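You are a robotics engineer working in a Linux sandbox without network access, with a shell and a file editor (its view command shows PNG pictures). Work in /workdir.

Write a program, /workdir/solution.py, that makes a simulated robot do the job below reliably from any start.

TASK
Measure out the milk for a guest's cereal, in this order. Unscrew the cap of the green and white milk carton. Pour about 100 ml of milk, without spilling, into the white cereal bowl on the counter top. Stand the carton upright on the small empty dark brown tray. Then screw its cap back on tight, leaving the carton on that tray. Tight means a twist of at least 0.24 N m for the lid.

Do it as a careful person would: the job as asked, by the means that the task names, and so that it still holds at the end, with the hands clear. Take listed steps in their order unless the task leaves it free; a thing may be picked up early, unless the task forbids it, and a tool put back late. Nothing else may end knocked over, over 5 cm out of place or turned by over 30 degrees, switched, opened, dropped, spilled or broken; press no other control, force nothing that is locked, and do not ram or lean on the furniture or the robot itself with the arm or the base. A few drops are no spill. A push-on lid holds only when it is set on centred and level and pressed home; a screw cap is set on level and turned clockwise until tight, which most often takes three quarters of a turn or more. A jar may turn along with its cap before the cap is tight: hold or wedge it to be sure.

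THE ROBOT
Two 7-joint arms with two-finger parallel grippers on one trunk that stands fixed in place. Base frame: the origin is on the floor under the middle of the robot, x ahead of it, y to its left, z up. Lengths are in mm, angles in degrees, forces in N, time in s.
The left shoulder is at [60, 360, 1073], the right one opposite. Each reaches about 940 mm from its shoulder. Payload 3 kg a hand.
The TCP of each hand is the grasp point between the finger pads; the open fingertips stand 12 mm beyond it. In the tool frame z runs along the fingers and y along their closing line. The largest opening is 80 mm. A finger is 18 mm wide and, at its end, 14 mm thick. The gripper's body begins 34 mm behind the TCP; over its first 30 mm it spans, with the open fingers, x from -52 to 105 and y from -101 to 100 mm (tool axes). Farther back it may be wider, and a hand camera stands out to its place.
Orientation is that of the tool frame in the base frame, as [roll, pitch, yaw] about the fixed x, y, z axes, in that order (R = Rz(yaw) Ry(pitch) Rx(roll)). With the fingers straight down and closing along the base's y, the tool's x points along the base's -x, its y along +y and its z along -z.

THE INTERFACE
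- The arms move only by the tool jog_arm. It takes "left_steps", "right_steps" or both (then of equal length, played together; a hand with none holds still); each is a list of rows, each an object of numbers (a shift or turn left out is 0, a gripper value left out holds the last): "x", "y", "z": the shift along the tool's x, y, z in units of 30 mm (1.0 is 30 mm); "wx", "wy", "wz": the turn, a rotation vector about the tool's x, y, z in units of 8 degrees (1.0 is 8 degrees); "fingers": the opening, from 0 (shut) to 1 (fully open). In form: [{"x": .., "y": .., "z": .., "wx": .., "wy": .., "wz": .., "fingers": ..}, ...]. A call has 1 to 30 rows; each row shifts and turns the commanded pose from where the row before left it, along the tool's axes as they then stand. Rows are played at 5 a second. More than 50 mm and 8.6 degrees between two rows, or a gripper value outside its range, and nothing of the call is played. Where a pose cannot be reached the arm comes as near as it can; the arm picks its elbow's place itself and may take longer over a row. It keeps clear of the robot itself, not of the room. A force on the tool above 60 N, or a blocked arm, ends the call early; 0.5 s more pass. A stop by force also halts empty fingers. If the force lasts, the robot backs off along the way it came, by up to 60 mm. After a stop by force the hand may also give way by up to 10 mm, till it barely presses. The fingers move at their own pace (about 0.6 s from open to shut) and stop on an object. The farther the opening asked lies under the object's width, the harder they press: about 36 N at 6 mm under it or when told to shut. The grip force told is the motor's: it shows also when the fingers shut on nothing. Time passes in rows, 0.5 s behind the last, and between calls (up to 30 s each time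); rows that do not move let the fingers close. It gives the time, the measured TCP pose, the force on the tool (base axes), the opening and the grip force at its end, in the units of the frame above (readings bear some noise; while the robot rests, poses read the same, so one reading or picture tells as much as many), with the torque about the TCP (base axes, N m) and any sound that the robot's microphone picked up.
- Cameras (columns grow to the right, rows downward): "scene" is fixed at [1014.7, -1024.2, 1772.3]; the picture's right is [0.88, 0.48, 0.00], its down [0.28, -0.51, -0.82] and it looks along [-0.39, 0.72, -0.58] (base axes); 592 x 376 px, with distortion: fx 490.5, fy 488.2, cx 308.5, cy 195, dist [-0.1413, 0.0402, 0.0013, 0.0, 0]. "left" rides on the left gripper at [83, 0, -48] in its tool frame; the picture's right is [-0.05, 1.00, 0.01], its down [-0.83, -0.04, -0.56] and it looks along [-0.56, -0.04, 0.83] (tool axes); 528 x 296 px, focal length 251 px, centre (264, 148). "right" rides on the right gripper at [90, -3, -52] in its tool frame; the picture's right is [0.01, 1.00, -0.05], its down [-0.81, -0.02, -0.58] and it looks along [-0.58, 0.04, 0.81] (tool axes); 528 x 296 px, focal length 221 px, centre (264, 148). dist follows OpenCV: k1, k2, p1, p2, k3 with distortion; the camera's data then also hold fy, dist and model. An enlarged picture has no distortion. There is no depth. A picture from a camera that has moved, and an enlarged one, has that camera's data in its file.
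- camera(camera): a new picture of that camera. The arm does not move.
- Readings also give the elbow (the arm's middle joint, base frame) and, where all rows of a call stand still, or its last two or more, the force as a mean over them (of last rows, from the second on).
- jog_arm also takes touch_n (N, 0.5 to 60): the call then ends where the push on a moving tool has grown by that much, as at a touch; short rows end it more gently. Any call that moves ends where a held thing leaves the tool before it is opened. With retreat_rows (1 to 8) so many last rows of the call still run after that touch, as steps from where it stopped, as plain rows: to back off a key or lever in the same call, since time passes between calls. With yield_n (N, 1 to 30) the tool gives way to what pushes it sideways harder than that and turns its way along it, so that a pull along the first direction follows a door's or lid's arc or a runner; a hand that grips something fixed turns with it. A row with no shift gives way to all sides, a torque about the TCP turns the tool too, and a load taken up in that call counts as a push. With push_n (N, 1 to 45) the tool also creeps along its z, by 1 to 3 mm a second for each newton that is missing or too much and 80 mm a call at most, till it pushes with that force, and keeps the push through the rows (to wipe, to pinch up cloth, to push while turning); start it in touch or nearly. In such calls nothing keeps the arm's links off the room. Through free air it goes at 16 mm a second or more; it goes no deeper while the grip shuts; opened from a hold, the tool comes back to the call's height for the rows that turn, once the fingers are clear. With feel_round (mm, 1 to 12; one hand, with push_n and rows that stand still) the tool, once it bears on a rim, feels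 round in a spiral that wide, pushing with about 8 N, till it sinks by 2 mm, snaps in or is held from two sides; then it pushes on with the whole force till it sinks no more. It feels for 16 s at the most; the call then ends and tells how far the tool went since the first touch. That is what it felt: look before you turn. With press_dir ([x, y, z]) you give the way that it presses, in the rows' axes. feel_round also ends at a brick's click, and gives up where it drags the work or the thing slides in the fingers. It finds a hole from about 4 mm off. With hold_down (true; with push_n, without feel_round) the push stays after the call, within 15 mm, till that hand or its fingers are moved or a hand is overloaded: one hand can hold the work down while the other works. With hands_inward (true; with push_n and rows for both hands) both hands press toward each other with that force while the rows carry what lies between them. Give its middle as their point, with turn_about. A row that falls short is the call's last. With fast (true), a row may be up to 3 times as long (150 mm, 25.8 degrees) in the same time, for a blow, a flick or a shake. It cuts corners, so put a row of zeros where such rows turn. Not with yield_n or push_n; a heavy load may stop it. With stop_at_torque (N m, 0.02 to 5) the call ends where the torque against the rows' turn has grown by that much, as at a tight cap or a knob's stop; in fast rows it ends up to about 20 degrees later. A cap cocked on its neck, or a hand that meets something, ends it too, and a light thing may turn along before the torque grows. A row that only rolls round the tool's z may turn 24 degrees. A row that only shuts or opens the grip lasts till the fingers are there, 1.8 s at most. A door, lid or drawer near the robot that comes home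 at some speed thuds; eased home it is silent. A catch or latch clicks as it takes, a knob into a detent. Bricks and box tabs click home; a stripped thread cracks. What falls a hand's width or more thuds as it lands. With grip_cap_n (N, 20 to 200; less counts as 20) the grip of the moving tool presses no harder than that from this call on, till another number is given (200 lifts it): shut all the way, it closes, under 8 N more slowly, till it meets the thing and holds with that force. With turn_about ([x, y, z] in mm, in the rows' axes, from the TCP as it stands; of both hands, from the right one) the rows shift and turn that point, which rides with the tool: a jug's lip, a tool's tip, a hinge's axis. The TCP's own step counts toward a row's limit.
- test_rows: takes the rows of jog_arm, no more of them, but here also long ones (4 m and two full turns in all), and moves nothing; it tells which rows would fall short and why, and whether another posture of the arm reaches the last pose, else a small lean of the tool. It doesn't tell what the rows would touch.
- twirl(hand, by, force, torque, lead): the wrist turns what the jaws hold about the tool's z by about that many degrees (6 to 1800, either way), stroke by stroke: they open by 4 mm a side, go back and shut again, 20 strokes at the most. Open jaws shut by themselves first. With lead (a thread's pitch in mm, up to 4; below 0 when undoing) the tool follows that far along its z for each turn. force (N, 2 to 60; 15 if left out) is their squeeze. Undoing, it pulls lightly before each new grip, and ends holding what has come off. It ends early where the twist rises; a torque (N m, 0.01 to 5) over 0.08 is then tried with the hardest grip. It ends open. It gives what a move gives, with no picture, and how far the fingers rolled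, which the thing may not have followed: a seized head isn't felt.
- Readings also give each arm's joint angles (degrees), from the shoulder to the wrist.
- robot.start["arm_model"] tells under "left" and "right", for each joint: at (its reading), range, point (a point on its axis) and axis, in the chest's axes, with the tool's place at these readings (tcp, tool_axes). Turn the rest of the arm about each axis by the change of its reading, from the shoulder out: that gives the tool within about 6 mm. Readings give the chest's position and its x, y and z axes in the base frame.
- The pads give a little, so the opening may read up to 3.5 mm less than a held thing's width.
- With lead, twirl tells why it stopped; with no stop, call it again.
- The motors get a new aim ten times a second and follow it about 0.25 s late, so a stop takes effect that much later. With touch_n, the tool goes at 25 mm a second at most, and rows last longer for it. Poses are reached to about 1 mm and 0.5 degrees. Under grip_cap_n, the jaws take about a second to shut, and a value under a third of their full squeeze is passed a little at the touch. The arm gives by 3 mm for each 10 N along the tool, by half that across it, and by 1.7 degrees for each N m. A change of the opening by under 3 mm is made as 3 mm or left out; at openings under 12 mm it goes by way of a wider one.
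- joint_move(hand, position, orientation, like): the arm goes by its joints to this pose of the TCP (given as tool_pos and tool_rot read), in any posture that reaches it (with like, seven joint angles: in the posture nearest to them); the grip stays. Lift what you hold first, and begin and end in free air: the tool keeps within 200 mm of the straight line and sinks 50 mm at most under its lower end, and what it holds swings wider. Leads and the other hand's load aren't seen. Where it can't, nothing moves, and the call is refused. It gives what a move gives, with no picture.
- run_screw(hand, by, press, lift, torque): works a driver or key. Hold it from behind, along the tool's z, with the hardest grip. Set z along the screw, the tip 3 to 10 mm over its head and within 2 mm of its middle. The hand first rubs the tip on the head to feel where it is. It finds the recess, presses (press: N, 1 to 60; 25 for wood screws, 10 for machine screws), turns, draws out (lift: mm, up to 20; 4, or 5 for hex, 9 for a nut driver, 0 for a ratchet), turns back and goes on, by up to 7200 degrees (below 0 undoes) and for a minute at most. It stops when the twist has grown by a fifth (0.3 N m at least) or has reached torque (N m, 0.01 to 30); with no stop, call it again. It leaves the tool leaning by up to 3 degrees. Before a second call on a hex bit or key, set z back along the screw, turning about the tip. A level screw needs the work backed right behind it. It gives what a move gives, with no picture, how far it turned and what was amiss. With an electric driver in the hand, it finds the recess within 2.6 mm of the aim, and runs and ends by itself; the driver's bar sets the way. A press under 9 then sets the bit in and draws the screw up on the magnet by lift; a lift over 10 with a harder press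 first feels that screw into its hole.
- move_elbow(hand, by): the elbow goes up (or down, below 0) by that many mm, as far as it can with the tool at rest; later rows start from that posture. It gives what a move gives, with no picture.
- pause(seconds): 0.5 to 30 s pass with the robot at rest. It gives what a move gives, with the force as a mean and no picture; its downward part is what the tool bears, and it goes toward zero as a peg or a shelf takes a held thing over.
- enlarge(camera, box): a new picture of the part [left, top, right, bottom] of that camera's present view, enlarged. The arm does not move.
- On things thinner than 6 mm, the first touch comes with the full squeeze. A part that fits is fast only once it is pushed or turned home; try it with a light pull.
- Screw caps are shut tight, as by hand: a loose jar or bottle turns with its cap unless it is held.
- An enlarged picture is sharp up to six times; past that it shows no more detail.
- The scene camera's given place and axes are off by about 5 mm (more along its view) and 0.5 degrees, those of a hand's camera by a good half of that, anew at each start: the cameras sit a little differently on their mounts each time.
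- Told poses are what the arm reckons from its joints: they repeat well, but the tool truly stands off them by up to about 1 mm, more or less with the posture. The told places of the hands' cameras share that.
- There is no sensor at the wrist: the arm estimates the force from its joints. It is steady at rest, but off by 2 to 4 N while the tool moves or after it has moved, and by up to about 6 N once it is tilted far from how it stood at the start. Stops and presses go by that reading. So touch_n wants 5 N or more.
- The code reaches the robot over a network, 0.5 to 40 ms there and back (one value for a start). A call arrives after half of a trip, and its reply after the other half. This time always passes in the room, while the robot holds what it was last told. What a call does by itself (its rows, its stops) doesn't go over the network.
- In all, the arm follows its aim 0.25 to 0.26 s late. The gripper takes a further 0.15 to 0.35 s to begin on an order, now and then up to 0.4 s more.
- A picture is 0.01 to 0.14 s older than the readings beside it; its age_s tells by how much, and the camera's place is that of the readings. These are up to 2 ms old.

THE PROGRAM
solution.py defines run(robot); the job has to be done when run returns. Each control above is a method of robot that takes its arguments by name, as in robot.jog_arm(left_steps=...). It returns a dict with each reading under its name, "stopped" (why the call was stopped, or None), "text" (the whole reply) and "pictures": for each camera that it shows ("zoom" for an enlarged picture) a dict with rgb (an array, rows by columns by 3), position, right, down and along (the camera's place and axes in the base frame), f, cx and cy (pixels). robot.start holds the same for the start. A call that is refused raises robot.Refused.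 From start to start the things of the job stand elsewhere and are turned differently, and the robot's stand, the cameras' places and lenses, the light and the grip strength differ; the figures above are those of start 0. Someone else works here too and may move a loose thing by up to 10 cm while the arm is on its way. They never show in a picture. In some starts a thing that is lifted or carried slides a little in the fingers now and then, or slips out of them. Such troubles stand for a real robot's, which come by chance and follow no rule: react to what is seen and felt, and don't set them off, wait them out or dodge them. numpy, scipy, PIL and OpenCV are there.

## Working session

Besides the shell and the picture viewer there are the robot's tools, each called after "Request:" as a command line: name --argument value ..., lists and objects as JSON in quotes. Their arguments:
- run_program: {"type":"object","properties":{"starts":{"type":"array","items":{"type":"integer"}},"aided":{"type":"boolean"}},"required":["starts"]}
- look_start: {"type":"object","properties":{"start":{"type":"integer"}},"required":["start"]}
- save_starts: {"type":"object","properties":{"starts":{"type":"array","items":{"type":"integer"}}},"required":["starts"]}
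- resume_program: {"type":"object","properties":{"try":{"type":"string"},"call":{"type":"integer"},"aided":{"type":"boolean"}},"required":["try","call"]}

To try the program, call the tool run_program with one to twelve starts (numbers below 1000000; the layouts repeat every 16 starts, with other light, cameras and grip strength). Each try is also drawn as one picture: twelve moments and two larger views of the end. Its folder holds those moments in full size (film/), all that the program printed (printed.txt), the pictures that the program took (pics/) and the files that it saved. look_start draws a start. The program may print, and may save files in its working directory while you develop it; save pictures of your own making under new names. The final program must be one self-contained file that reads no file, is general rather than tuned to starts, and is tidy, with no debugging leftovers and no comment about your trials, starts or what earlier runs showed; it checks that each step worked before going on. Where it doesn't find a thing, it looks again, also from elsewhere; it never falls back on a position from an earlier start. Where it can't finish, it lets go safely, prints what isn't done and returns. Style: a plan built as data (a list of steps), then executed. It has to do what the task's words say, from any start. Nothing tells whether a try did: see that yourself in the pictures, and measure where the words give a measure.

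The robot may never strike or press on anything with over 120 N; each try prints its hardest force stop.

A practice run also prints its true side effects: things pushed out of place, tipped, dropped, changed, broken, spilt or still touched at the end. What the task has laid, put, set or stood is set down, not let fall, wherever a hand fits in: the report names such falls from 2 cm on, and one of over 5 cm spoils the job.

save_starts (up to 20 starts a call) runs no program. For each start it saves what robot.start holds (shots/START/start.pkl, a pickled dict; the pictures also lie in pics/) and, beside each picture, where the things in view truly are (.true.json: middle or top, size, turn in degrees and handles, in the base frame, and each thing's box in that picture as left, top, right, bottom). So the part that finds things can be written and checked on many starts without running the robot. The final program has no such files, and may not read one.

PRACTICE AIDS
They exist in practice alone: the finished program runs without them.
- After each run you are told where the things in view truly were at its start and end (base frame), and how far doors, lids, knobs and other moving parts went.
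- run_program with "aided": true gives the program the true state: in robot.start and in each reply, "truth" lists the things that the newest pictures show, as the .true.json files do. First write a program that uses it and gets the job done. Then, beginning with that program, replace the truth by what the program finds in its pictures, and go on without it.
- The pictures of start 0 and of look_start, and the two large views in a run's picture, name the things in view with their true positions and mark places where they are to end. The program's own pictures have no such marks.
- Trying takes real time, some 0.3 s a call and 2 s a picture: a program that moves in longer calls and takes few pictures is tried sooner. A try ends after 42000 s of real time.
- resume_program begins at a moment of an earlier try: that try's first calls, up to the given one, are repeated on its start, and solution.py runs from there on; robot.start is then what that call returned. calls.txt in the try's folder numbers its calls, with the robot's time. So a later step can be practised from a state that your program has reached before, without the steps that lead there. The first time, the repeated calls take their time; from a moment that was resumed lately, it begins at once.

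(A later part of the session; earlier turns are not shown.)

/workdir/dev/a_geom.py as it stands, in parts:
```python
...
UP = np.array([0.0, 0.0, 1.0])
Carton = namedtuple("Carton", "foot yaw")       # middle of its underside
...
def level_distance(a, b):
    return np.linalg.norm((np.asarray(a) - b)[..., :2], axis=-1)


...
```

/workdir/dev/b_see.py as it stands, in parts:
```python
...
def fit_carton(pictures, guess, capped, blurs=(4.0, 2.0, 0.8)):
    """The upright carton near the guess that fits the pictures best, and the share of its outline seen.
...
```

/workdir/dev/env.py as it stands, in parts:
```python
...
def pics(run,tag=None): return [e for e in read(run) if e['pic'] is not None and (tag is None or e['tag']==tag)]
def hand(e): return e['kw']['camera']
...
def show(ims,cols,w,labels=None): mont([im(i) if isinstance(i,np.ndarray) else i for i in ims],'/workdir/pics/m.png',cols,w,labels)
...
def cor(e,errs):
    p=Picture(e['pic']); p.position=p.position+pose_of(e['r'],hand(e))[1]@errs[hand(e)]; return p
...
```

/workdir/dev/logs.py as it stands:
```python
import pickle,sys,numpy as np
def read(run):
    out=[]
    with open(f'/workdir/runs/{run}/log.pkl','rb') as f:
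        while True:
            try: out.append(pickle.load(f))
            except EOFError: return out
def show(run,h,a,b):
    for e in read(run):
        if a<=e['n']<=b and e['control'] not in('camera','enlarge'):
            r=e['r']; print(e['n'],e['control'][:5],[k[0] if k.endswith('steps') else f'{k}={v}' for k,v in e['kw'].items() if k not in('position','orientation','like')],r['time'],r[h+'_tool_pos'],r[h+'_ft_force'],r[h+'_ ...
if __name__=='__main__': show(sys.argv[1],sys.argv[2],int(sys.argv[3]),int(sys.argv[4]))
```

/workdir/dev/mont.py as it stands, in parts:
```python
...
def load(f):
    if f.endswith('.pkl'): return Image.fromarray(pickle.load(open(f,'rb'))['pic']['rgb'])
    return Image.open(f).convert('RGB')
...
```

Request:
run_program --starts '[0,1,2,3,5,6,7,8,9,10,11,12]'

```text
start 0: the program ran to its end; ended at 187 s after 89 calls; force stops 0; side effects: none; picture: runs/015_start0/film.png
truly, at the start (base frame, mm): milk carton middle [582.0, -145.0, 1000.0], turned -30.0 degrees; cereal bowl middle [772.0, -278.0, 913.0], turned 79.0 degrees; bill tray middle [554.0, 214.0, 890.0], turned -77.0 degrees; lid middle [582.0, -145.0, 1115.0], turned -30.0 degrees
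truly, at the end (base frame, mm): milk carton middle [558.0, 216.0, 1004.0], turned 12.0 degrees; cereal bowl middle [772.0, -278.0, 913.0], turned 79.0 degrees; bill tray middle [554.0, 214.0, 890.0], turned -78.0 degrees; lid middle [558.0, 216.0, 1118.0], turned 88.0 degrees; breakfast plate middle [565.0, 212.0, 769.0], turned 6.0 degrees; butter portion middle [751.0, 285.0, 907.0], turned -144.0 degrees; butter portion middle [751.0, 285.0, 896.0], turned -66.0 degrees; butter portion middle [725.0, 346.0, 896.0], turned 153.0 degrees; butter portion middle [716.0, 406.0, 896.0], turned 10.0 degrees; butter tray middle [761.0, 364.0, 900.0], turned -78.0 degrees; butter portion middle [806.0, 245.0, 896.0], turned 21.0 degrees; butter portion middle [780.0, 368.0, 919.0], turned -87.0 degrees; breakfast plate middle [570.0, -94.0, 828.0], turned 43.0 degrees; butter portion middle [780.0, 368.0, 907.0], turned -88.0 degrees; butter portion middle [802.0, 311.0, 896.0], turned -112.0 degrees; butter portion middle [780.0, 368.0, 896.0], turned 106.0 degrees
truly, parts that move: single dispenser knob turns from 0 (shut) to 360 (open) degrees: -0 at the start, -0 to -0 on the way, -0 at the end; right dispenser knob turns from 0 (shut) to 360 (open) degrees: 0 at the start, 0 to 0 on the way, 0 at the end
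Done, with about 100 ml of milk in the bowl.

start 1: the program ran to its end; ended at 180 s after 90 calls; force stops 0; side effects: none; picture: runs/015_start1/film.png
truly, at the start (base frame, mm): milk carton middle [578.0, -55.0, 1004.0], turned 88.0 degrees; cereal bowl middle [740.0, -105.0, 917.0], turned -180.0 degrees; bill tray middle [639.0, 157.0, 893.0], turned -99.0 degrees; lid middle [578.0, -55.0, 1118.0], turned 88.0 degrees; butter portion middle [782.0, 282.0, 899.0], turned 27.0 degrees; butter portion middle [751.0, 346.0, 899.0], turned 152.0 degrees; butter portion middle [808.0, 229.0, 899.0], turned 170.0 degrees; butter portion middle [854.0, 266.0, 923.0], turned -69.0 degrees; butter portion middle [826.0, 325.0, 911.0], turned -114.0 degrees; butter portion middle [852.0, 178.0, 911.0], turned -126.0 degrees; butter portion middle [854.0, 266.0, 911.0], turned -70.0 degrees; butter tray middle [837.0, 256.0, 903.0], turned -61.0 degrees; butter portion middle [826.0, 325.0, 899.0], turned 123.0 degrees; butter portion middle [852.0, 178.0, 899.0], turned -49.0 degrees; butter portion middle [854.0, 266.0, 899.0], turned 124.0 degrees; single dispenser knob middle [908.0, -544.0, 1079.0], turned to -0.0 degrees (shut 0.0, open 360.0)
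truly, at the end (base frame, mm): milk carton middle [644.0, 159.0, 1008.0], turned 81.0 degrees; cereal bowl middle [740.0, -105.0, 917.0], turned -180.0 degrees; bill tray middle [639.0, 155.0, 893.0], turned -99.0 degrees; lid middle [644.0, 159.0, 1122.0], turned -162.0 degrees; butter portion middle [782.0, 282.0, 899.0], turned 27.0 degrees; butter portion middle [808.0, 229.0, 899.0], turned 170.0 degrees; butter portion middle [751.0, 346.0, 899.0], turned 152.0 degrees; butter portion middle [852.0, 178.0, 911.0], turned -126.0 degrees; butter tray middle [837.0, 256.0, 903.0], turned -61.0 degrees; butter portion middle [852.0, 178.0, 899.0], turned -49.0 degrees; butter portion middle [854.0, 266.0, 923.0], turned -69.0 degrees; butter portion middle [826.0, 325.0, 911.0], turned -114.0 degrees; butter portion middle [854.0, 266.0, 911.0], turned -70.0 degrees; butter portion middle [826.0, 325.0, 899.0], turned 123.0 degrees; butter portion middle [854.0, 266.0, 899.0], turned 124.0 degrees; butter portion middle [892.0, 218.0, 899.0], turned -95.0 degrees
truly, parts that move: single dispenser knob turns from 0 (shut) to 360 (open) degrees: -0 at the start, -0 to -0 on the way, -0 at the end
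Done, with about 100 ml of milk in the bowl.

start 2: the program ran to its end; ended at 182 s after 90 calls; force stops 0; side effects: none; picture: runs/015_start2/film.png
truly, at the start (base frame, mm): milk carton middle [588.0, 21.0, 1003.0], turned -121.0 degrees; cereal bowl middle [699.0, -298.0, 915.0], turned -99.0 degrees; bill tray middle [577.0, 190.0, 893.0], turned -99.0 degrees; lid middle [588.0, 21.0, 1118.0], turned -121.0 degrees; butter portion middle [782.0, 286.0, 910.0], turned -126.0 degrees; butter portion middle [739.0, 337.0, 898.0], turned 170.0 degrees; butter portion middle [782.0, 286.0, 898.0], turned -49.0 degrees; butter portion middle [785.0, 374.0, 921.0], turned -69.0 degrees; butter portion middle [712.0, 390.0, 898.0], turned 27.0 degrees; butter portion middle [785.0, 374.0, 910.0], turned -70.0 degrees; butter tray middle [767.0, 364.0, 903.0], turned -61.0 degrees; butter portion middle [785.0, 374.0, 898.0], turned 124.0 degrees; butter portion middle [823.0, 326.0, 898.0], turned -95.0 degrees; butter portion middle [757.0, 433.0, 910.0], turned -114.0 degrees; butter portion middle [846.0, 265.0, 898.0], turned 39.0 degrees; butter portion middle [682.0, 454.0, 898.0], turned 152.0 degrees
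truly, at the end (base frame, mm): milk carton middle [582.0, 195.0, 1007.0], turned -99.0 degrees; cereal bowl middle [699.0, -298.0, 915.0], turned -99.0 degrees; bill tray middle [577.0, 192.0, 893.0], turned -99.0 degrees; lid middle [582.0, 195.0, 1122.0], turned -28.0 degrees; butter portion middle [739.0, 337.0, 898.0], turned 170.0 degrees; butter portion middle [712.0, 390.0, 898.0], turned 27.0 degrees; butter portion middle [782.0, 286.0, 910.0], turned -126.0 degrees; butter portion middle [782.0, 286.0, 898.0], turned -49.0 degrees; bread plate middle [540.0, 408.0, 788.0], turned 119.0 degrees; butter portion middle [682.0, 454.0, 898.0], turned 152.0 degrees; butter tray middle [767.0, 364.0, 903.0], turned -61.0 degrees; bread plate middle [540.0, 408.0, 771.0], turned 7.0 degrees; butter portion middle [785.0, 374.0, 921.0], turned -69.0 degrees; butter portion middle [785.0, 374.0, 910.0], turned -70.0 degrees; butter portion middle [785.0, 374.0, 898.0], turned 124.0 degrees; butter portion middle [757.0, 433.0, 910.0], turned -114.0 degrees
truly, parts that move: single dispenser knob turns from 0 (shut) to 360 (open) degrees: -0 at the start, -0 to -0 on the way, -0 at the end
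Done, with about 100 ml of milk in the bowl.

start 3: the program ran to its end; ended at 180 s after 97 calls; force stops 0; side effects: none; picture: runs/015_start3/film.png
truly, at the start (base frame, mm): milk carton middle [610.0, 212.0, 1002.0], turned -154.0 degrees; cereal bowl middle [765.0, 263.0, 915.0], turned 108.0 degrees; bill tray middle [418.0, 393.0, 891.0], turned 105.0 degrees; lid middle [610.0, 212.0, 1116.0], turned -154.0 degrees; hopper lid middle [675.0, 512.0, 911.0], turned -95.0 degrees; butter portion middle [457.0, 661.0, 908.0], turned -112.0 degrees; hopper lid middle [675.0, 512.0, 895.0], turned -95.0 degrees; butter portion middle [524.0, 656.0, 897.0], turned 53.0 degrees; butter portion middle [457.0, 661.0, 897.0], turned -35.0 degrees
truly, at the end (base frame, mm): milk carton middle [421.0, 395.0, 1006.0], turned -149.0 degrees; cereal bowl middle [765.0, 263.0, 915.0], turned 108.0 degrees; bill tray middle [418.0, 393.0, 891.0], turned 105.0 degrees; lid middle [421.0, 395.0, 1120.0], turned -42.0 degrees; breakfast plate middle [547.0, 229.0, 829.0], turned 48.0 degrees; butter portion middle [457.0, 661.0, 908.0], turned -112.0 degrees; butter portion middle [457.0, 661.0, 897.0], turned -35.0 degrees; butter portion middle [402.0, 700.0, 897.0], turned -176.0 degrees; butter portion middle [524.0, 656.0, 897.0], turned 53.0 degrees; hopper lid middle [675.0, 512.0, 911.0], turned -95.0 degrees; hopper lid middle [675.0, 512.0, 895.0], turned -95.0 degrees; butter portion middle [486.0, 710.0, 897.0], turned -81.0 degrees; butter tray middle [423.0, 733.0, 901.0], turned -47.0 degrees; butter portion middle [363.0, 745.0, 897.0], turned 41.0 degrees; butter portion middle [438.0, 747.0, 919.0], turned -55.0 degrees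; butter portion middle [438.0, 747.0, 908.0], turned -56.0 degrees
truly, parts that move: single dispenser knob turns from 0 (shut) to 360 (open) degrees: -0 at the start, -0 to -0 on the way, -0 at the end; right dispenser knob turns from 0 (shut) to 360 (open) degrees: 0 at the start, 0 to 0 on the way, 0 at the end; left dispenser knob turns from 0 (shut) to 360 (open) degrees: 0 at the start, 0 to 0 on the way, 0 at the end
Done, with about 100 ml of milk in the bowl.

start 5: the program ran to its end; ended at 191 s after 98 calls; force stops 0; side effects: none; picture: runs/015_start5/film.png
truly, at the start (base frame, mm): milk carton middle [628.0, -59.0, 989.0], turned 22.0 degrees; cereal bowl middle [681.0, -272.0, 900.0], turned 126.0 degrees; bill tray middle [563.0, 199.0, 878.0], turned 81.0 degrees; lid middle [628.0, -59.0, 1103.0], turned 22.0 degrees
truly, at the end (base frame, mm): milk carton middle [565.0, 200.0, 993.0], turned 79.0 degrees; cereal bowl middle [681.0, -272.0, 900.0], turned 126.0 degrees; bill tray middle [563.0, 197.0, 878.0], turned 81.0 degrees; lid middle [565.0, 200.0, 1107.0], turned 123.0 degrees; butter portion middle [746.0, 309.0, 895.0], turned -171.0 degrees; butter portion middle [746.0, 309.0, 884.0], turned -94.0 degrees; butter portion middle [776.0, 248.0, 884.0], turned -6.0 degrees; butter portion middle [751.0, 375.0, 884.0], turned 125.0 degrees; butter portion middle [803.0, 308.0, 884.0], turned -140.0 degrees; butter tray middle [790.0, 374.0, 888.0], turned -106.0 degrees; butter portion middle [809.0, 369.0, 906.0], turned -114.0 degrees; butter portion middle [809.0, 369.0, 895.0], turned -115.0 degrees; butter portion middle [770.0, 432.0, 884.0], turned -18.0 degrees; butter portion middle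 [809.0, 369.0, 884.0], turned 79.0 degrees; butter portion middle [831.0, 430.0, 895.0], turned -159.0 degrees
truly, parts that move: single dispenser knob turns from 0 (shut) to 360 (open) degrees: -0 at the start, -0 to -0 on the way, -0 at the end
Done, with about 100 ml of milk in the bowl.

start 6: the program ran to its end; ended at 566 s after 233 calls; force stops 0; side effects: open milk/cap was dropped, not set down; picture: runs/015_start6/film.png
truly, at the start (base frame, mm): milk carton middle [518.0, -52.0, 994.0], turned 36.0 degrees; cereal bowl middle [701.0, -19.0, 907.0], turned 179.0 degrees; bill tray middle [549.0, 172.0, 883.0], turned 95.0 degrees; lid middle [518.0, -52.0, 1108.0], turned 36.0 degrees
truly, at the end (base frame, mm): milk carton middle [559.0, 172.0, 998.0], turned 95.0 degrees; cereal bowl middle [701.0, -19.0, 907.0], turned 179.0 degrees; bill tray middle [550.0, 172.0, 883.0], turned 95.0 degrees
truly, parts that move: single dispenser knob turns from 0 (shut) to 360 (open) degrees: -0 at the start, -0 to -0 on the way, -0 at the end
Could not screw the cap on tight: the cap has slipped from the fingers and is not to be found.
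Not done: screw the cap on tight; leave the carton, shut, on the tray

start 7: the program ran to its end; ended at 196 s after 102 calls; force stops 0; side effects: none; picture: runs/015_start7/film.png
truly, at the start (base frame, mm): milk carton middle [579.0, -151.0, 1003.0], turned -6.0 degrees; cereal bowl middle [693.0, -372.0, 917.0], turned -30.0 degrees; bill tray middle [558.0, 281.0, 893.0], turned 99.0 degrees; lid middle [579.0, -151.0, 1118.0], turned -6.0 degrees
truly, at the end (base frame, mm): milk carton middle [562.0, 282.0, 1007.0], turned 9.0 degrees; cereal bowl middle [693.0, -372.0, 917.0], turned -30.0 degrees; bill tray middle [559.0, 281.0, 893.0], turned 99.0 degrees; lid middle [562.0, 282.0, 1122.0], turned 119.0 degrees; butter portion middle [757.0, 246.0, 899.0], turned 0.0 degrees; butter portion middle [759.0, 316.0, 899.0], turned 125.0 degrees; butter portion middle [756.0, 186.0, 899.0], turned 143.0 degrees; butter portion middle [772.0, 121.0, 910.0], turned -153.0 degrees; butter tray middle [794.0, 197.0, 903.0], turned -88.0 degrees; butter portion middle [772.0, 121.0, 899.0], turned -76.0 degrees; butter portion middle [814.0, 198.0, 921.0], turned -96.0 degrees; butter portion middle [816.0, 263.0, 910.0], turned -141.0 degrees; butter portion middle [814.0, 198.0, 910.0], turned -97.0 degrees; butter portion middle [816.0, 263.0, 899.0], turned 95.0 degrees; butter portion middle [814.0, 198.0, 899.0], turned 96.0 degrees; butter portion middle [826.0, 138.0, 899.0], turned -122.0 degrees
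truly, parts that move: single dispenser knob turns from 0 (shut) to 360 (open) degrees: -0 at the start, -0 to -0 on the way, -0 at the end
Done, with about 100 ml of milk in the bowl.

start 8: the program ran to its end; ended at 200 s after 107 calls; force stops 0; side effects: none; picture: runs/015_start8/film.png
truly, at the start (base frame, mm): milk carton middle [650.0, -29.0, 996.0], turned 164.0 degrees; cereal bowl middle [697.0, -225.0, 908.0], turned -129.0 degrees; bill tray middle [606.0, 236.0, 885.0], turned 94.0 degrees; lid middle [650.0, -29.0, 1110.0], turned 164.0 degrees; butter portion middle [783.0, 314.0, 901.0], turned -154.0 degrees; butter portion middle [783.0, 314.0, 891.0], turned -77.0 degrees; butter portion middle [769.0, 378.0, 891.0], turned 143.0 degrees; butter portion middle [826.0, 390.0, 911.0], turned -97.0 degrees; butter portion middle [830.0, 265.0, 891.0], turned 11.0 degrees; butter portion middle [770.0, 439.0, 891.0], turned -1.0 degrees; butter portion middle [826.0, 390.0, 901.0], turned -98.0 degrees; butter tray middle [806.0, 389.0, 895.0], turned -88.0 degrees
truly, at the end (base frame, mm): milk carton middle [606.0, 235.0, 1000.0], turned -176.0 degrees; cereal bowl middle [697.0, -225.0, 908.0], turned -129.0 degrees; bill tray middle [605.0, 236.0, 885.0], turned 94.0 degrees; lid middle [606.0, 235.0, 1114.0], turned -84.0 degrees; breakfast plate middle [627.0, 242.0, 764.0], turned -96.0 degrees; butter portion middle [783.0, 314.0, 901.0], turned -154.0 degrees; butter portion middle [783.0, 314.0, 891.0], turned -77.0 degrees; breakfast plate middle [628.0, 242.0, 756.0], turned 115.0 degrees; breakfast plate middle [627.0, 242.0, 747.0], turned 91.0 degrees; butter portion middle [769.0, 378.0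, 891.0], turned 143.0 degrees; butter portion middle [830.0, 265.0, 891.0], turned 11.0 degrees; butter portion middle [770.0, 439.0, 891.0], turned -1.0 degrees; butter tray middle [806.0, 389.0, 895.0], turned -88.0 degrees; butter portion middle [838.0, 330.0, 891.0], turned -122.0 degrees; butter portion middle [826.0, 390.0, 911.0], turned -97.0 degrees; butter portion middle [826.0, 390.0, 901.0], turned -98.0 degrees
truly, parts that move: single dispenser knob turns from 0 (shut) to 360 (open) degrees: -0 at the start, -0 to -0 on the way, -0 at the end
Done, with about 100 ml of milk in the bowl.

start 9: the program ran to its end; ended at 199 s after 99 calls; force stops 0; side effects: none; picture: runs/015_start9/film.png
truly, at the start (base frame, mm): milk carton middle [727.0, -88.0, 994.0], turned -93.0 degrees; cereal bowl middle [780.0, -283.0, 906.0], turned -119.0 degrees; bill tray middle [636.0, 68.0, 883.0], turned -101.0 degrees; lid middle [721.0, -88.0, 1109.0], turned -93.0 degrees; butter portion middle [823.0, 193.0, 900.0], turned -156.0 degrees; butter portion middle [811.0, 258.0, 888.0], turned 140.0 degrees; butter portion middle [823.0, 193.0, 888.0], turned -79.0 degrees
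truly, at the end (base frame, mm): milk carton middle [632.0, 78.0, 997.0], turned -101.0 degrees; cereal bowl middle [780.0, -283.0, 906.0], turned -119.0 degrees; bill tray middle [636.0, 69.0, 883.0], turned -101.0 degrees; lid middle [632.0, 78.0, 1112.0], turned 11.0 degrees; butter portion middle [823.0, 193.0, 900.0], turned -156.0 degrees; butter portion middle [823.0, 193.0, 888.0], turned -79.0 degrees; butter portion middle [811.0, 258.0, 888.0], turned 140.0 degrees; breakfast plate middle [707.0, 129.0, 745.0], turned 127.0 degrees; butter portion middle [867.0, 142.0, 888.0], turned 9.0 degrees; breakfast plate middle [707.0, 130.0, 736.0], turned -166.0 degrees; butter portion middle [814.0, 318.0, 888.0], turned -3.0 degrees; butter tray middle [849.0, 267.0, 893.0], turned -91.0 degrees; butter portion middle [878.0, 207.0, 888.0], turned -124.0 degrees; butter portion middle [869.0, 267.0, 912.0], turned -99.0 degrees; butter portion middle [869.0, 267.0, 900.0], turned -100.0 degrees; butter portion middle [869.0, 267.0, 888.0], turned 94.0 degrees
truly, parts that move: single dispenser knob turns from 0 (shut) to 360 (open) degrees: -0 at the start, -0 to -0 on the way, -0 at the end
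Done, with about 100 ml of milk in the bowl.

start 10: the program ran to its end; ended at 181 s after 91 calls; force stops 0; side effects: none; picture: runs/015_start10/film.png
truly, at the start (base frame, mm): milk carton middle [522.0, -121.0, 1006.0], turned -96.0 degrees; cereal bowl middle [773.0, -134.0, 919.0], turned -70.0 degrees; bill tray middle [537.0, 229.0, 896.0], turned -86.0 degrees; lid middle [522.0, -121.0, 1121.0], turned -96.0 degrees; butter portion middle [732.0, 292.0, 913.0], turned -132.0 degrees
truly, at the end (base frame, mm): milk carton middle [542.0, 231.0, 1010.0], turned -87.0 degrees; cereal bowl middle [773.0, -134.0, 919.0], turned -70.0 degrees; bill tray middle [537.0, 229.0, 896.0], turned -86.0 degrees; lid middle [542.0, 231.0, 1125.0], turned 24.0 degrees; breakfast plate middle [554.0, 232.0, 775.0], turned 14.0 degrees; butter portion middle [694.0, 346.0, 902.0], turned 164.0 degrees; breakfast plate middle [554.0, 232.0, 766.0], turned -134.0 degrees; butter portion middle [732.0, 292.0, 913.0], turned -132.0 degrees; butter portion middle [673.0, 403.0, 902.0], turned 21.0 degrees; breakfast plate middle [555.0, 232.0, 758.0], turned -159.0 degrees; butter portion middle [732.0, 292.0, 902.0], turned -55.0 degrees; breakfast plate middle [554.0, 232.0, 749.0], turned -92.0 degrees; butter tray middle [725.0, 371.0, 906.0], turned -67.0 degrees; butter portion middle [650.0, 469.0, 902.0], turned 146.0 degrees; butter portion middle [744.0, 379.0, 925.0], turned -75.0 degrees; butter portion middle [744.0, 379.0, 913.0], turned -76.0 degrees
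truly, parts that move: left dispenser knob turns from 0 (shut) to 360 (open) degrees: 0 at the start, 0 to 0 on the way, 0 at the end; right dispenser knob turns from 0 (shut) to 360 (open) degrees: 0 at the start, 0 to 0 on the way, 0 at the end; single dispenser knob turns from 0 (shut) to 360 (open) degrees: -0 at the start, -0 to -0 on the way, -0 at the end
Done, with about 100 ml of milk in the bowl.

start 11: the program ran to its end; ended at 202 s after 101 calls; force stops 0; side effects: none; picture: runs/015_start11/film.png
truly, at the start (base frame, mm): milk carton middle [629.0, -30.0, 994.0], turned -150.0 degrees; cereal bowl middle [757.0, -357.0, 906.0], turned -42.0 degrees; bill tray middle [571.0, 247.0, 884.0], turned -95.0 degrees; lid middle [629.0, -30.0, 1109.0], turned -150.0 degrees; single cereal hopper middle [989.0, -406.0, 1215.0], turned -68.0 degrees; single dispenser knob middle [929.0, -430.0, 1070.0], turned to -0.0 degrees (shut 0.0, open 360.0)
truly, at the end (base frame, mm): milk carton middle [573.0, 247.0, 998.0], turned -95.0 degrees; cereal bowl middle [757.0, -357.0, 906.0], turned -42.0 degrees; bill tray middle [571.0, 247.0, 884.0], turned -95.0 degrees; lid middle [573.0, 247.0, 1113.0], turned -37.0 degrees; butter portion middle [728.0, 384.0, 889.0], turned 28.0 degrees; butter portion middle [755.0, 330.0, 889.0], turned 171.0 degrees; bread plate middle [565.0, 411.0, 779.0], turned 172.0 degrees; butter portion middle [697.0, 447.0, 889.0], turned 153.0 degrees; bread plate middle [565.0, 411.0, 762.0], turned 60.0 degrees; butter portion middle [799.0, 280.0, 899.0], turned -126.0 degrees; butter portion middle [799.0, 280.0, 889.0], turned -48.0 degrees; butter tray middle [783.0, 358.0, 894.0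], turned -60.0 degrees; butter portion middle [801.0, 368.0, 910.0], turned -68.0 degrees; bread plate middle [565.0, 411.0, 736.0], turned -116.0 degrees; butter portion middle [772.0, 427.0, 899.0], turned -113.0 degrees; butter portion middle [801.0, 368.0, 899.0], turned -70.0 degrees
truly, parts that move: single dispenser knob turns from 0 (shut) to 360 (open) degrees: -0 at the start, -0 to -0 on the way, -0 at the end
Done, with about 100 ml of milk in the bowl.

start 12: the program ran to its end; ended at 337 s after 207 calls; force stops 0; side effects: none; picture: runs/015_start12/film.png
truly, at the start (base frame, mm): milk carton middle [551.0, -54.0, 998.0], turned -144.0 degrees; cereal bowl middle [712.0, -358.0, 911.0], turned 174.0 degrees; bill tray middle [597.0, 207.0, 887.0], turned 87.0 degrees; lid middle [551.0, -54.0, 1112.0], turned -144.0 degrees
truly, at the end (base frame, mm): milk carton middle [605.0, 207.0, 1002.0], turned -92.0 degrees; cereal bowl middle [712.0, -358.0, 911.0], turned 174.0 degrees; bill tray middle [597.0, 206.0, 887.0], turned 87.0 degrees; lid middle [605.0, 207.0, 1116.0], turned -34.0 degrees; butter portion middle [771.0, 275.0, 893.0], turned 146.0 degrees; butter portion middle [790.0, 212.0, 905.0], turned -150.0 degrees; breakfast plate middle [607.0, 152.0, 767.0], turned -4.0 degrees; butter portion middle [768.0, 335.0, 893.0], turned 3.0 degrees; butter tray middle [808.0, 289.0, 897.0], turned -85.0 degrees; butter portion middle [828.0, 290.0, 916.0], turned -93.0 degrees; butter portion middle [828.0, 290.0, 905.0], turned -94.0 degrees; butter portion middle [767.0, 405.0, 893.0], turned 128.0 degrees; butter portion middle [828.0, 290.0, 893.0], turned 100.0 degrees; butter portion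 middle [839.0, 166.0, 893.0], turned 15.0 degrees; butter portion middle [843.0, 232.0, 893.0], turned -119.0 degrees; butter portion middle [826.0, 356.0, 905.0], turned -138.0 degrees
truly, parts that move: single dispenser knob turns from 0 (shut) to 360 (open) degrees: -0 at the start, -0 to -0 on the way, -0 at the end
Done, with about 100 ml of milk in the bowl.
```

```bash
cd /workdir && for s in 0 1 2 3 5 7 8 9 10 11 12; do echo "== $s"; grep -E "FAIL|HOOK|stop|tray_is" runs/015_start$s/notes.txt | sed 's/the twist at the wrist rose to the torque asked for/TIGHT/; s/it has come off its thread and is still held/OFF/' | grep -v "OFF" | cut -c1-150 | tr '\n' '|' | sed 's/  */ /g'; echo; done; echo; grep -vE "fit_rim|find_sag|stir|pouring" runs/015_start6/notes.txt | sed -n '18,60p' | cut -c1-130
```

```text
== 0
67 tray_is_there True|68 stop jog_arm stopped in row 26 (right hand): the force on the tool changed by as much as was asked; the commanded pose now lies on the row's lin|69 stop jog_arm stopped in row 4 (right hand): the force on the tool changed by as much as was asked; the commanded pose now lies on the row's line|73 tray_is_there True|81 stop twirl TIGHT 265.0|
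== 1
68 tray_is_there True|69 stop jog_arm stopped in row 22 (right hand): the force on the tool changed by as much as was asked; the commanded pose now lies on the row's lin|70 stop jog_arm stopped in row 3 (right hand): the force on the tool changed by as much as was asked; the commanded pose now lies on the row's line|74 tray_is_there True|79 HOOK after locate_spout|82 stop twirl TIGHT 276.0|
== 2
68 tray_is_there True|69 stop jog_arm stopped in row 25 (right hand): the force on the tool changed by as much as was asked; the commanded pose now lies on the row's lin|70 stop jog_arm stopped in row 4 (right hand): the force on the tool changed by as much as was asked; the commanded pose now lies on the row's line|74 tray_is_there True|79 HOOK after locate_spout|82 stop twirl TIGHT 292.0|
== 3
75 tray_is_there True|76 stop jog_arm stopped in row 21 (right hand): the force on the tool changed by as much as was asked; the commanded pose now lies on the row's lin|77 stop jog_arm stopped in row 4 (right hand): the force on the tool changed by as much as was asked; the commanded pose now lies on the row's line|81 tray_is_there True|89 stop twirl TIGHT 242.0|
== 5
76 tray_is_there True|77 stop jog_arm stopped in row 24 (right hand): the force on the tool changed by as much as was asked; the commanded pose now lies on the row's lin|78 stop jog_arm stopped in row 4 (right hand): the force on the tool changed by as much as was asked; the commanded pose now lies on the row's line|82 tray_is_there True|90 stop twirl TIGHT 266.0|
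== 7
14 FAILURE the carton does not stay in one place ['run', 'run', 'perform', 'take_carton']|80 tray_is_there True|81 stop jog_arm stopped in row 26 (right hand): the force on the tool changed by as much as was asked; the commanded pose now lies on the row's lin|82 stop jog_arm stopped in row 4 (right hand): the force on the tool changed by as much as was asked; the commanded pose now lies on the row's line|86 tray_is_there True|94 stop twirl TIGHT 298.0|
== 8
48 HOOK before see_bowl|85 tray_is_there True|86 stop jog_arm stopped in row 28 (right hand): the force on the tool changed by as much as was asked; the commanded pose now lies on the row's lin|87 stop jog_arm stopped in row 4 (right hand): the force on the tool changed by as much as was asked; the commanded pose now lies on the row's line|91 tray_is_there True|99 stop twirl TIGHT 266.0|
== 9
28 stop jog_arm stopped in row 23 (right hand): the force on the tool changed by as much as was asked; the commanded pose now lies on the row's lin|29 stop jog_arm stopped in row 4 (right hand): the force on the tool changed by as much as was asked; the commanded pose now lies on the row's line|77 tray_is_there True|78 stop jog_arm stopped in row 25 (right hand): the force on the tool changed by as much as was asked; the commanded pose now lies on the row's lin|79 stop jog_arm stopped in row 4 (right hand): the force on the tool changed by as much as was asked; the commanded pose now lies on the row's line|83 tray_is_there True|91 stop twirl TIGHT 275.0|
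== 10
69 tray_is_there True|70 stop jog_arm stopped in row 26 (right hand): the force on the tool changed by as much as was asked; the commanded pose now lies on the row's lin|71 stop jog_arm stopped in row 4 (right hand): the force on the tool changed by as much as was asked; the commanded pose now lies on the row's line|75 tray_is_there True|83 stop twirl TIGHT 279.0|
== 11
62 HOOK after look_for|69 tray_is_there False|79 tray_is_there True|80 stop jog_arm stopped in row 25 (right hand): the force on the tool changed by as much as was asked; the commanded pose now lies on the row's lin|81 stop jog_arm stopped in row 4 (right hand): the force on the tool changed by as much as was asked; the commanded pose now lies on the row's line|85 tray_is_there True|93 stop twirl TIGHT 259.0|
== 12
55 FAILURE forced ['run', 'perform', 'pour_milk', 'fail']|60 stop jog_arm stopped in row 19 (right hand): the force on the tool changed by as much as was asked; the commanded pose now lies on the row's lin|61 stop jog_arm stopped in row 3 (right hand): the force on the tool changed by as much as was asked; the commanded pose now lies on the row's line|97 tray_is_there True|98 stop jog_arm stopped in row 22 (right hand): the force on the tool changed by as much as was asked; the commanded pose now lies on the row's lin|99 stop jog_arm stopped in row 4 (right hand): the force on the tool changed by as much as was asked; the commanded pose now lies on the row's line|103 tray_is_there True|108 HOOK after locate_spout|108 FAILURE forced ['run', 'perform', 'screw_cap_on', 'fail']|127 FAILURE the carton does not stay in one place ['run', 'perform', 'screw_cap_on', 'take_carton']|142 FAILURE the carton does not stay in one place ['run', 'perform', 'screw_cap_on', 'take_carton']|156 FAILURE the carton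 does not stay in one place ['run', 'perform', 'screw_cap_on', 'take_carton']|170 FAILURE the carton does not stay in one place ['run', 'perform', 'screw_cap_on', 'take_carton']|199 stop twirl TIGHT 273.0|

75    cap_places []
77    look_for ([550.8 171.2 891.9] 94.538)
84    tray_is_there True
84 > set_carton_down 125.9
85    stop jog_arm stopped in row 29 (right hand): the force on the tool changed by as much as was asked; the commanded pose now l
86    stop jog_arm stopped in row 4 (right hand): the force on the tool changed by as much as was asked; the commanded pose now li
90    tray_is_there True
90 DONE stand_on_tray 137.6 423 [549.2 171.8 883.6] 94.6 [700.8 -19.7 935.9] [550.8 171.2 891.9]
90 > fetch_cap 137.6
90 > search_cap 137.6
90 > park 137.6
90 > put_back 137.6
100    cap_places []
101    cap_places []
104    cap_places [array([642.4, 343.9, 884.9])]
105    find_cap ([642.8 343.8 884.9] False)
105 > park 157.1
105 > put_back 157.1
107 > pick_cap 160.5
111    find_cap ([641.1 341.1 884.9] False)
113    find_cap ([641.2 341.  884.6] False)
117 > lay_cap_down 173.3
117 FAILURE there is no free spot for the cap ['perform', 'screw_cap_on', 'fetch_cap', 'lay_cap_down']
117 > recover 173.3
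117 > find_carton_again 173.3
117 > park 173.3
117 > put_back 173.3
122    wears_cap False
126    see_carton (([549.7 171.7 883.9] 94.104) pic)
128    see_carton (([547.7 170.9 883.9] 93.839) pic)
130    see_carton (([555.4 170.4 882.3] 95.657) pic)
132    see_carton (([555.5 170.7 882.3] 95.671) pic)
134    see_carton (([555.5 170.8 882.3] 95.811) pic)
135 > locate_spout 202.8
140    wears_cap False
145    wears_cap True
145 DONE screw_cap_on 284.1 848 [554.4 172.2 882.7] 95.043 [700.8 -19.7 935.9] [550.8 171.2 891.9]
146 > locate_spout 285.4
150    wears_cap True
153    stop twirl it has come off its thread and is still held -230.0
155    wears_cap False
155 > locate_spout 314.0
159    wears_cap False
```

```bash
cd /workdir && grep -E "^1[1-8][0-9] " runs/015_start12/notes.txt | grep -E "see_carton|FAIL" | cut -c1-90; cat > /tmp/t.py <<'E'
exec(open('/workdir/dev/env.py').read())
for s in (0,1,2,3,5,6,7,8,9):
    L=read(f'015_start{s}')
    for a,e in zip(L,L[1:]):
        if 'feel_round' in e['kw']: print(s,round(e['r']['time']-a['r']['time'],1),np.array(e['r']['left_tool_pos'])-a['r']['left_tool_pos'],e['r']['left_ft_force'],[l[:170] for l in e['text'].split('\n') if not l.startswith(('left','right','chest','time'))])
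L=[e for e in pics('015_start12') if 112<e['n']<143]
show([e['pic']['rgb'] for e in L],4,400,[f"{e['n']} {hand(e)}" for e in L])
E
python3 /tmp/t.py
```

```text
124    see_carton (([608.2 209.3 878.4] 87.535) pic)
127    see_carton (None pic)
127 FAILURE the carton does not stay in one place ['run', 'perform', 'screw_cap_on', 'take
139    see_carton (([608.6 208.5 878.3] 87.348) pic)
142    see_carton (None pic)
142 FAILURE the carton does not stay in one place ['run', 'perform', 'screw_cap_on', 'take
153    see_carton (([608.1 209.  878.2] 87.379) pic)
156    see_carton (None pic)
156 FAILURE the carton does not stay in one place ['run', 'perform', 'screw_cap_on', 'take
167    see_carton (([607.8 209.2 878.2] 87.389) pic)
170    see_carton (None pic)
170 FAILURE the carton does not stay in one place ['run', 'perform', 'screw_cap_on', 'take
181    see_carton (([608.1 209.2 879.3] 87.44) pic)
184    see_carton (([609.9 209.7 879.3] 87.255) pic)
186    see_carton (([607.3 206.1 885.8] 87.94) pic)
188    see_carton (([607.4 206.4 885.8] 88.058) pic)
0 17.7 [  3.4   0.  -12.7] [-5.7, 3.6, 9.4] ['the left tool went since the first touch: [3.1, -0.2, 0.5]']
1 17.8 [  4.8   4.8 -15.8] [-1.5, -2.0, 9.0] ['the left tool went since the first touch: [4.7, 4.7, -4.3]']
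2 17.5 [ 2.5 -3.7 -8.8] [4.6, 7.7, 7.9] ['the left tool went since the first touch: [2.2, -3.9, 0.7]']
3 18.2 [ -1.4   1.3 -14.1] [-1.3, -7.5, 8.8] ['the left tool went since the first touch: [-1.3, 1.0, 0.1]']
5 17.3 [ 2.2  2.3 -8.2] [-1.8, 0.0, 7.7] ['the left tool went since the first touch: [2.3, 2.5, -4.3]']
6 17.4 [-2.2 -5.1 -6.2] [1.1, 0.7, 8.5] ['the left tool went since the first touch: [-2.3, -5.3, 0.0]']
6 18.1 [  4.4  -2.  -16.7] [0.3, 3.1, 10.6] ['the left tool went since the first touch: [4.8, -1.9, 0.0]']
6 18.1 [  2.2   3.  -17.4] [-2.2, 1.7, 10.6] ['the left tool went since the first touch: [2.2, 3.3, 0.0]']
7 18.0 [  1.6  -5.7 -14.9] [-0.8, 9.4, 7.2] ['the left tool went since the first touch: [1.4, -5.4, 0.3]']
8 17.7 [ -2.    7.7 -15. ] [-0.9, -11.6, 7.2] ['the left tool went since the first touch: [-1.5, 7.7, -3.6]']
9 17.9 [ -1.7   0.1 -13.7] [1.9, -2.9, 7.7] ['the left tool went since the first touch: [-1.3, 0.8, 0.0]']
```

View /workdir/pics/m.png

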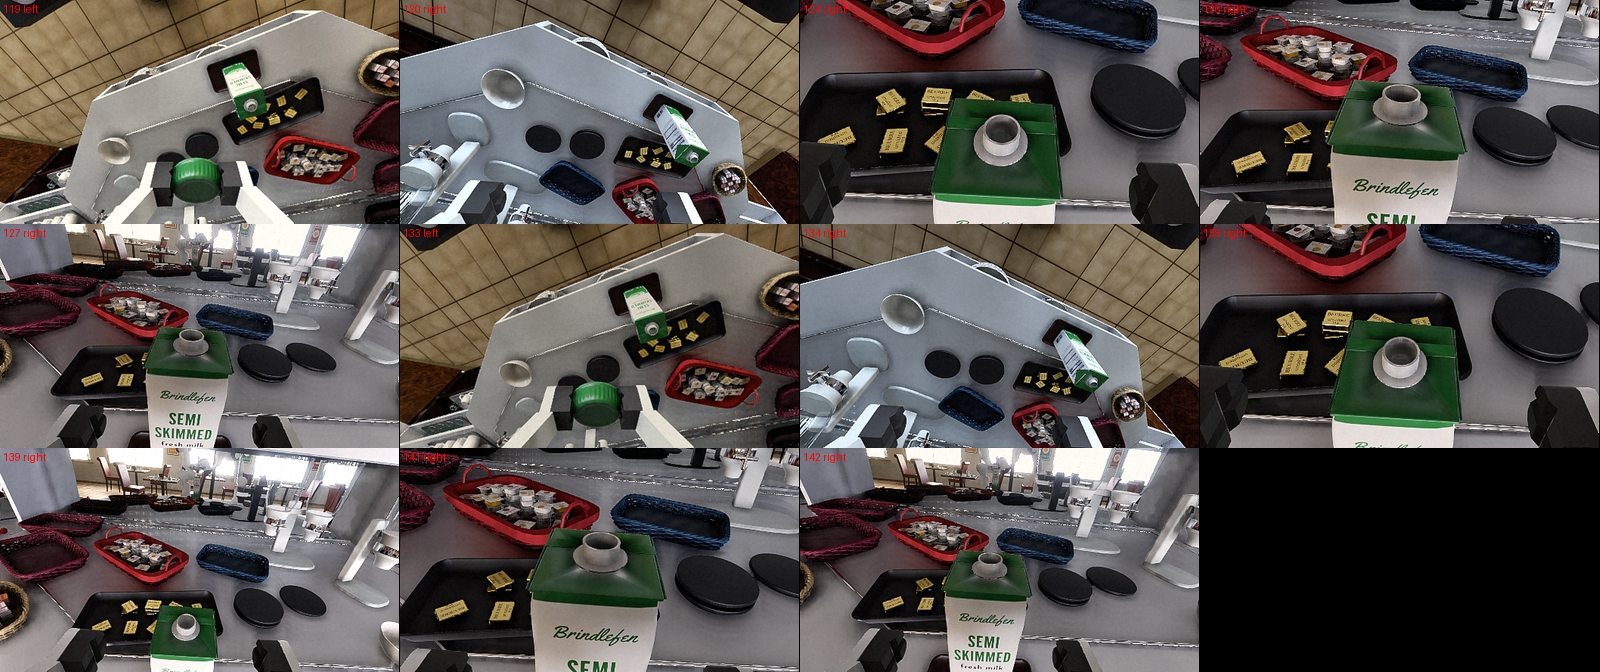

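```bash
cd /workdir && cat > /tmp/t.py <<'E'
exec(open('/workdir/dev/env.py').read())
import re
def state(run,step): return pickle.load(open(f'/workdir/runs/{run}/state_{step}.pkl','rb'))
def test(name,ps,c,capped):
    o=name
    for dz in (0,-8,8):
        g=c._replace(foot=c.foot+dz*UP); c1,m1=fit_carton(ps[:1],g,capped); c2,m2=fit_carton(ps[1:],g,capped); c3,m3=fit_carton(ps,c1,capped)
        o+=' | %.2f %.2f %.2f d1 %.0f z %.1f'%(m1,m2,m3,level_distance(c1.foot,c.foot),c3.foot[2])
    print(o)
st=state('015_start12','stand_on_tray'); P={e['n']:e for e in pics('015_start12')}
test('12t',[cor(P[n],st['lens']) for n in (124,126)],Carton(np.array([604,207,885.5]),88),False)
for s in (0,1,2,3,5,6,8,9,10,11,12):
    run=f'015_start{s}'; st=state(run,'take_carton')
    ps=[cor(e,st['lens']) for e in pics(run,'take_carton') if hand(e)=='right']
    test(f'{s}({len(ps)})',[ps[0],ps[-1]],Carton(*st['carton']),True)
E
python3 /tmp/t.py
```

```text
12t | 0.92 0.92 0.92 d1 1 z 886.6 | 0.75 0.62 0.92 d1 5 z 886.6 | 0.98 0.58 0.92 d1 6 z 886.6
0(2) | 1.00 1.00 1.00 d1 0 z 882.5 | 0.96 0.75 1.00 d1 4 z 882.5 | 0.96 0.62 1.00 d1 5 z 882.6
1(2) | 1.00 1.00 1.00 d1 0 z 888.8 | 1.00 0.69 1.00 d1 6 z 888.8 | 0.98 0.73 1.00 d1 6 z 888.8
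2(2) | 1.00 1.00 1.00 d1 0 z 887.4 | 0.96 0.73 1.00 d1 6 z 887.4 | 0.96 0.65 1.00 d1 6 z 887.4
3(2) | 1.00 1.00 1.00 d1 0 z 884.2 | 0.90 0.67 1.00 d1 6 z 884.2 | 0.94 0.62 1.00 d1 6 z 884.2
5(2) | 1.00 1.00 1.00 d1 0 z 871.3 | 0.98 0.77 1.00 d1 5 z 871.4 | 0.98 0.60 1.00 d1 5 z 871.4
6(2) | 1.00 1.00 1.00 d1 0 z 877.2 | 1.00 0.75 1.00 d1 6 z 877.2 | 0.98 0.73 1.00 d1 5 z 877.2
8(2) | 1.00 1.00 1.00 d1 0 z 878.2 | 0.98 0.75 1.00 d1 6 z 878.2 | 0.98 0.56 1.00 d1 5 z 878.2
9(2) | 1.00 1.00 1.00 d1 1 z 879.6 | 0.75 0.85 1.00 d1 6 z 879.7 | 0.98 0.92 1.00 d1 5 z 879.6
10(2) | 1.00 1.00 1.00 d1 0 z 891.2 | 1.00 0.94 1.00 d1 6 z 891.2 | 1.00 0.62 1.00 d1 5 z 891.2
11(2) | 1.00 1.00 1.00 d1 0 z 877.4 | 0.90 0.79 1.00 d1 5 z 877.5 | 0.92 0.65 1.00 d1 5 z 877.4
12(2) | 1.00 1.00 1.00 d1 0 z 882.8 | 1.00 0.73 1.00 d1 6 z 882.8 | 0.94 0.65 1.00 d1 6 z 882.9
```

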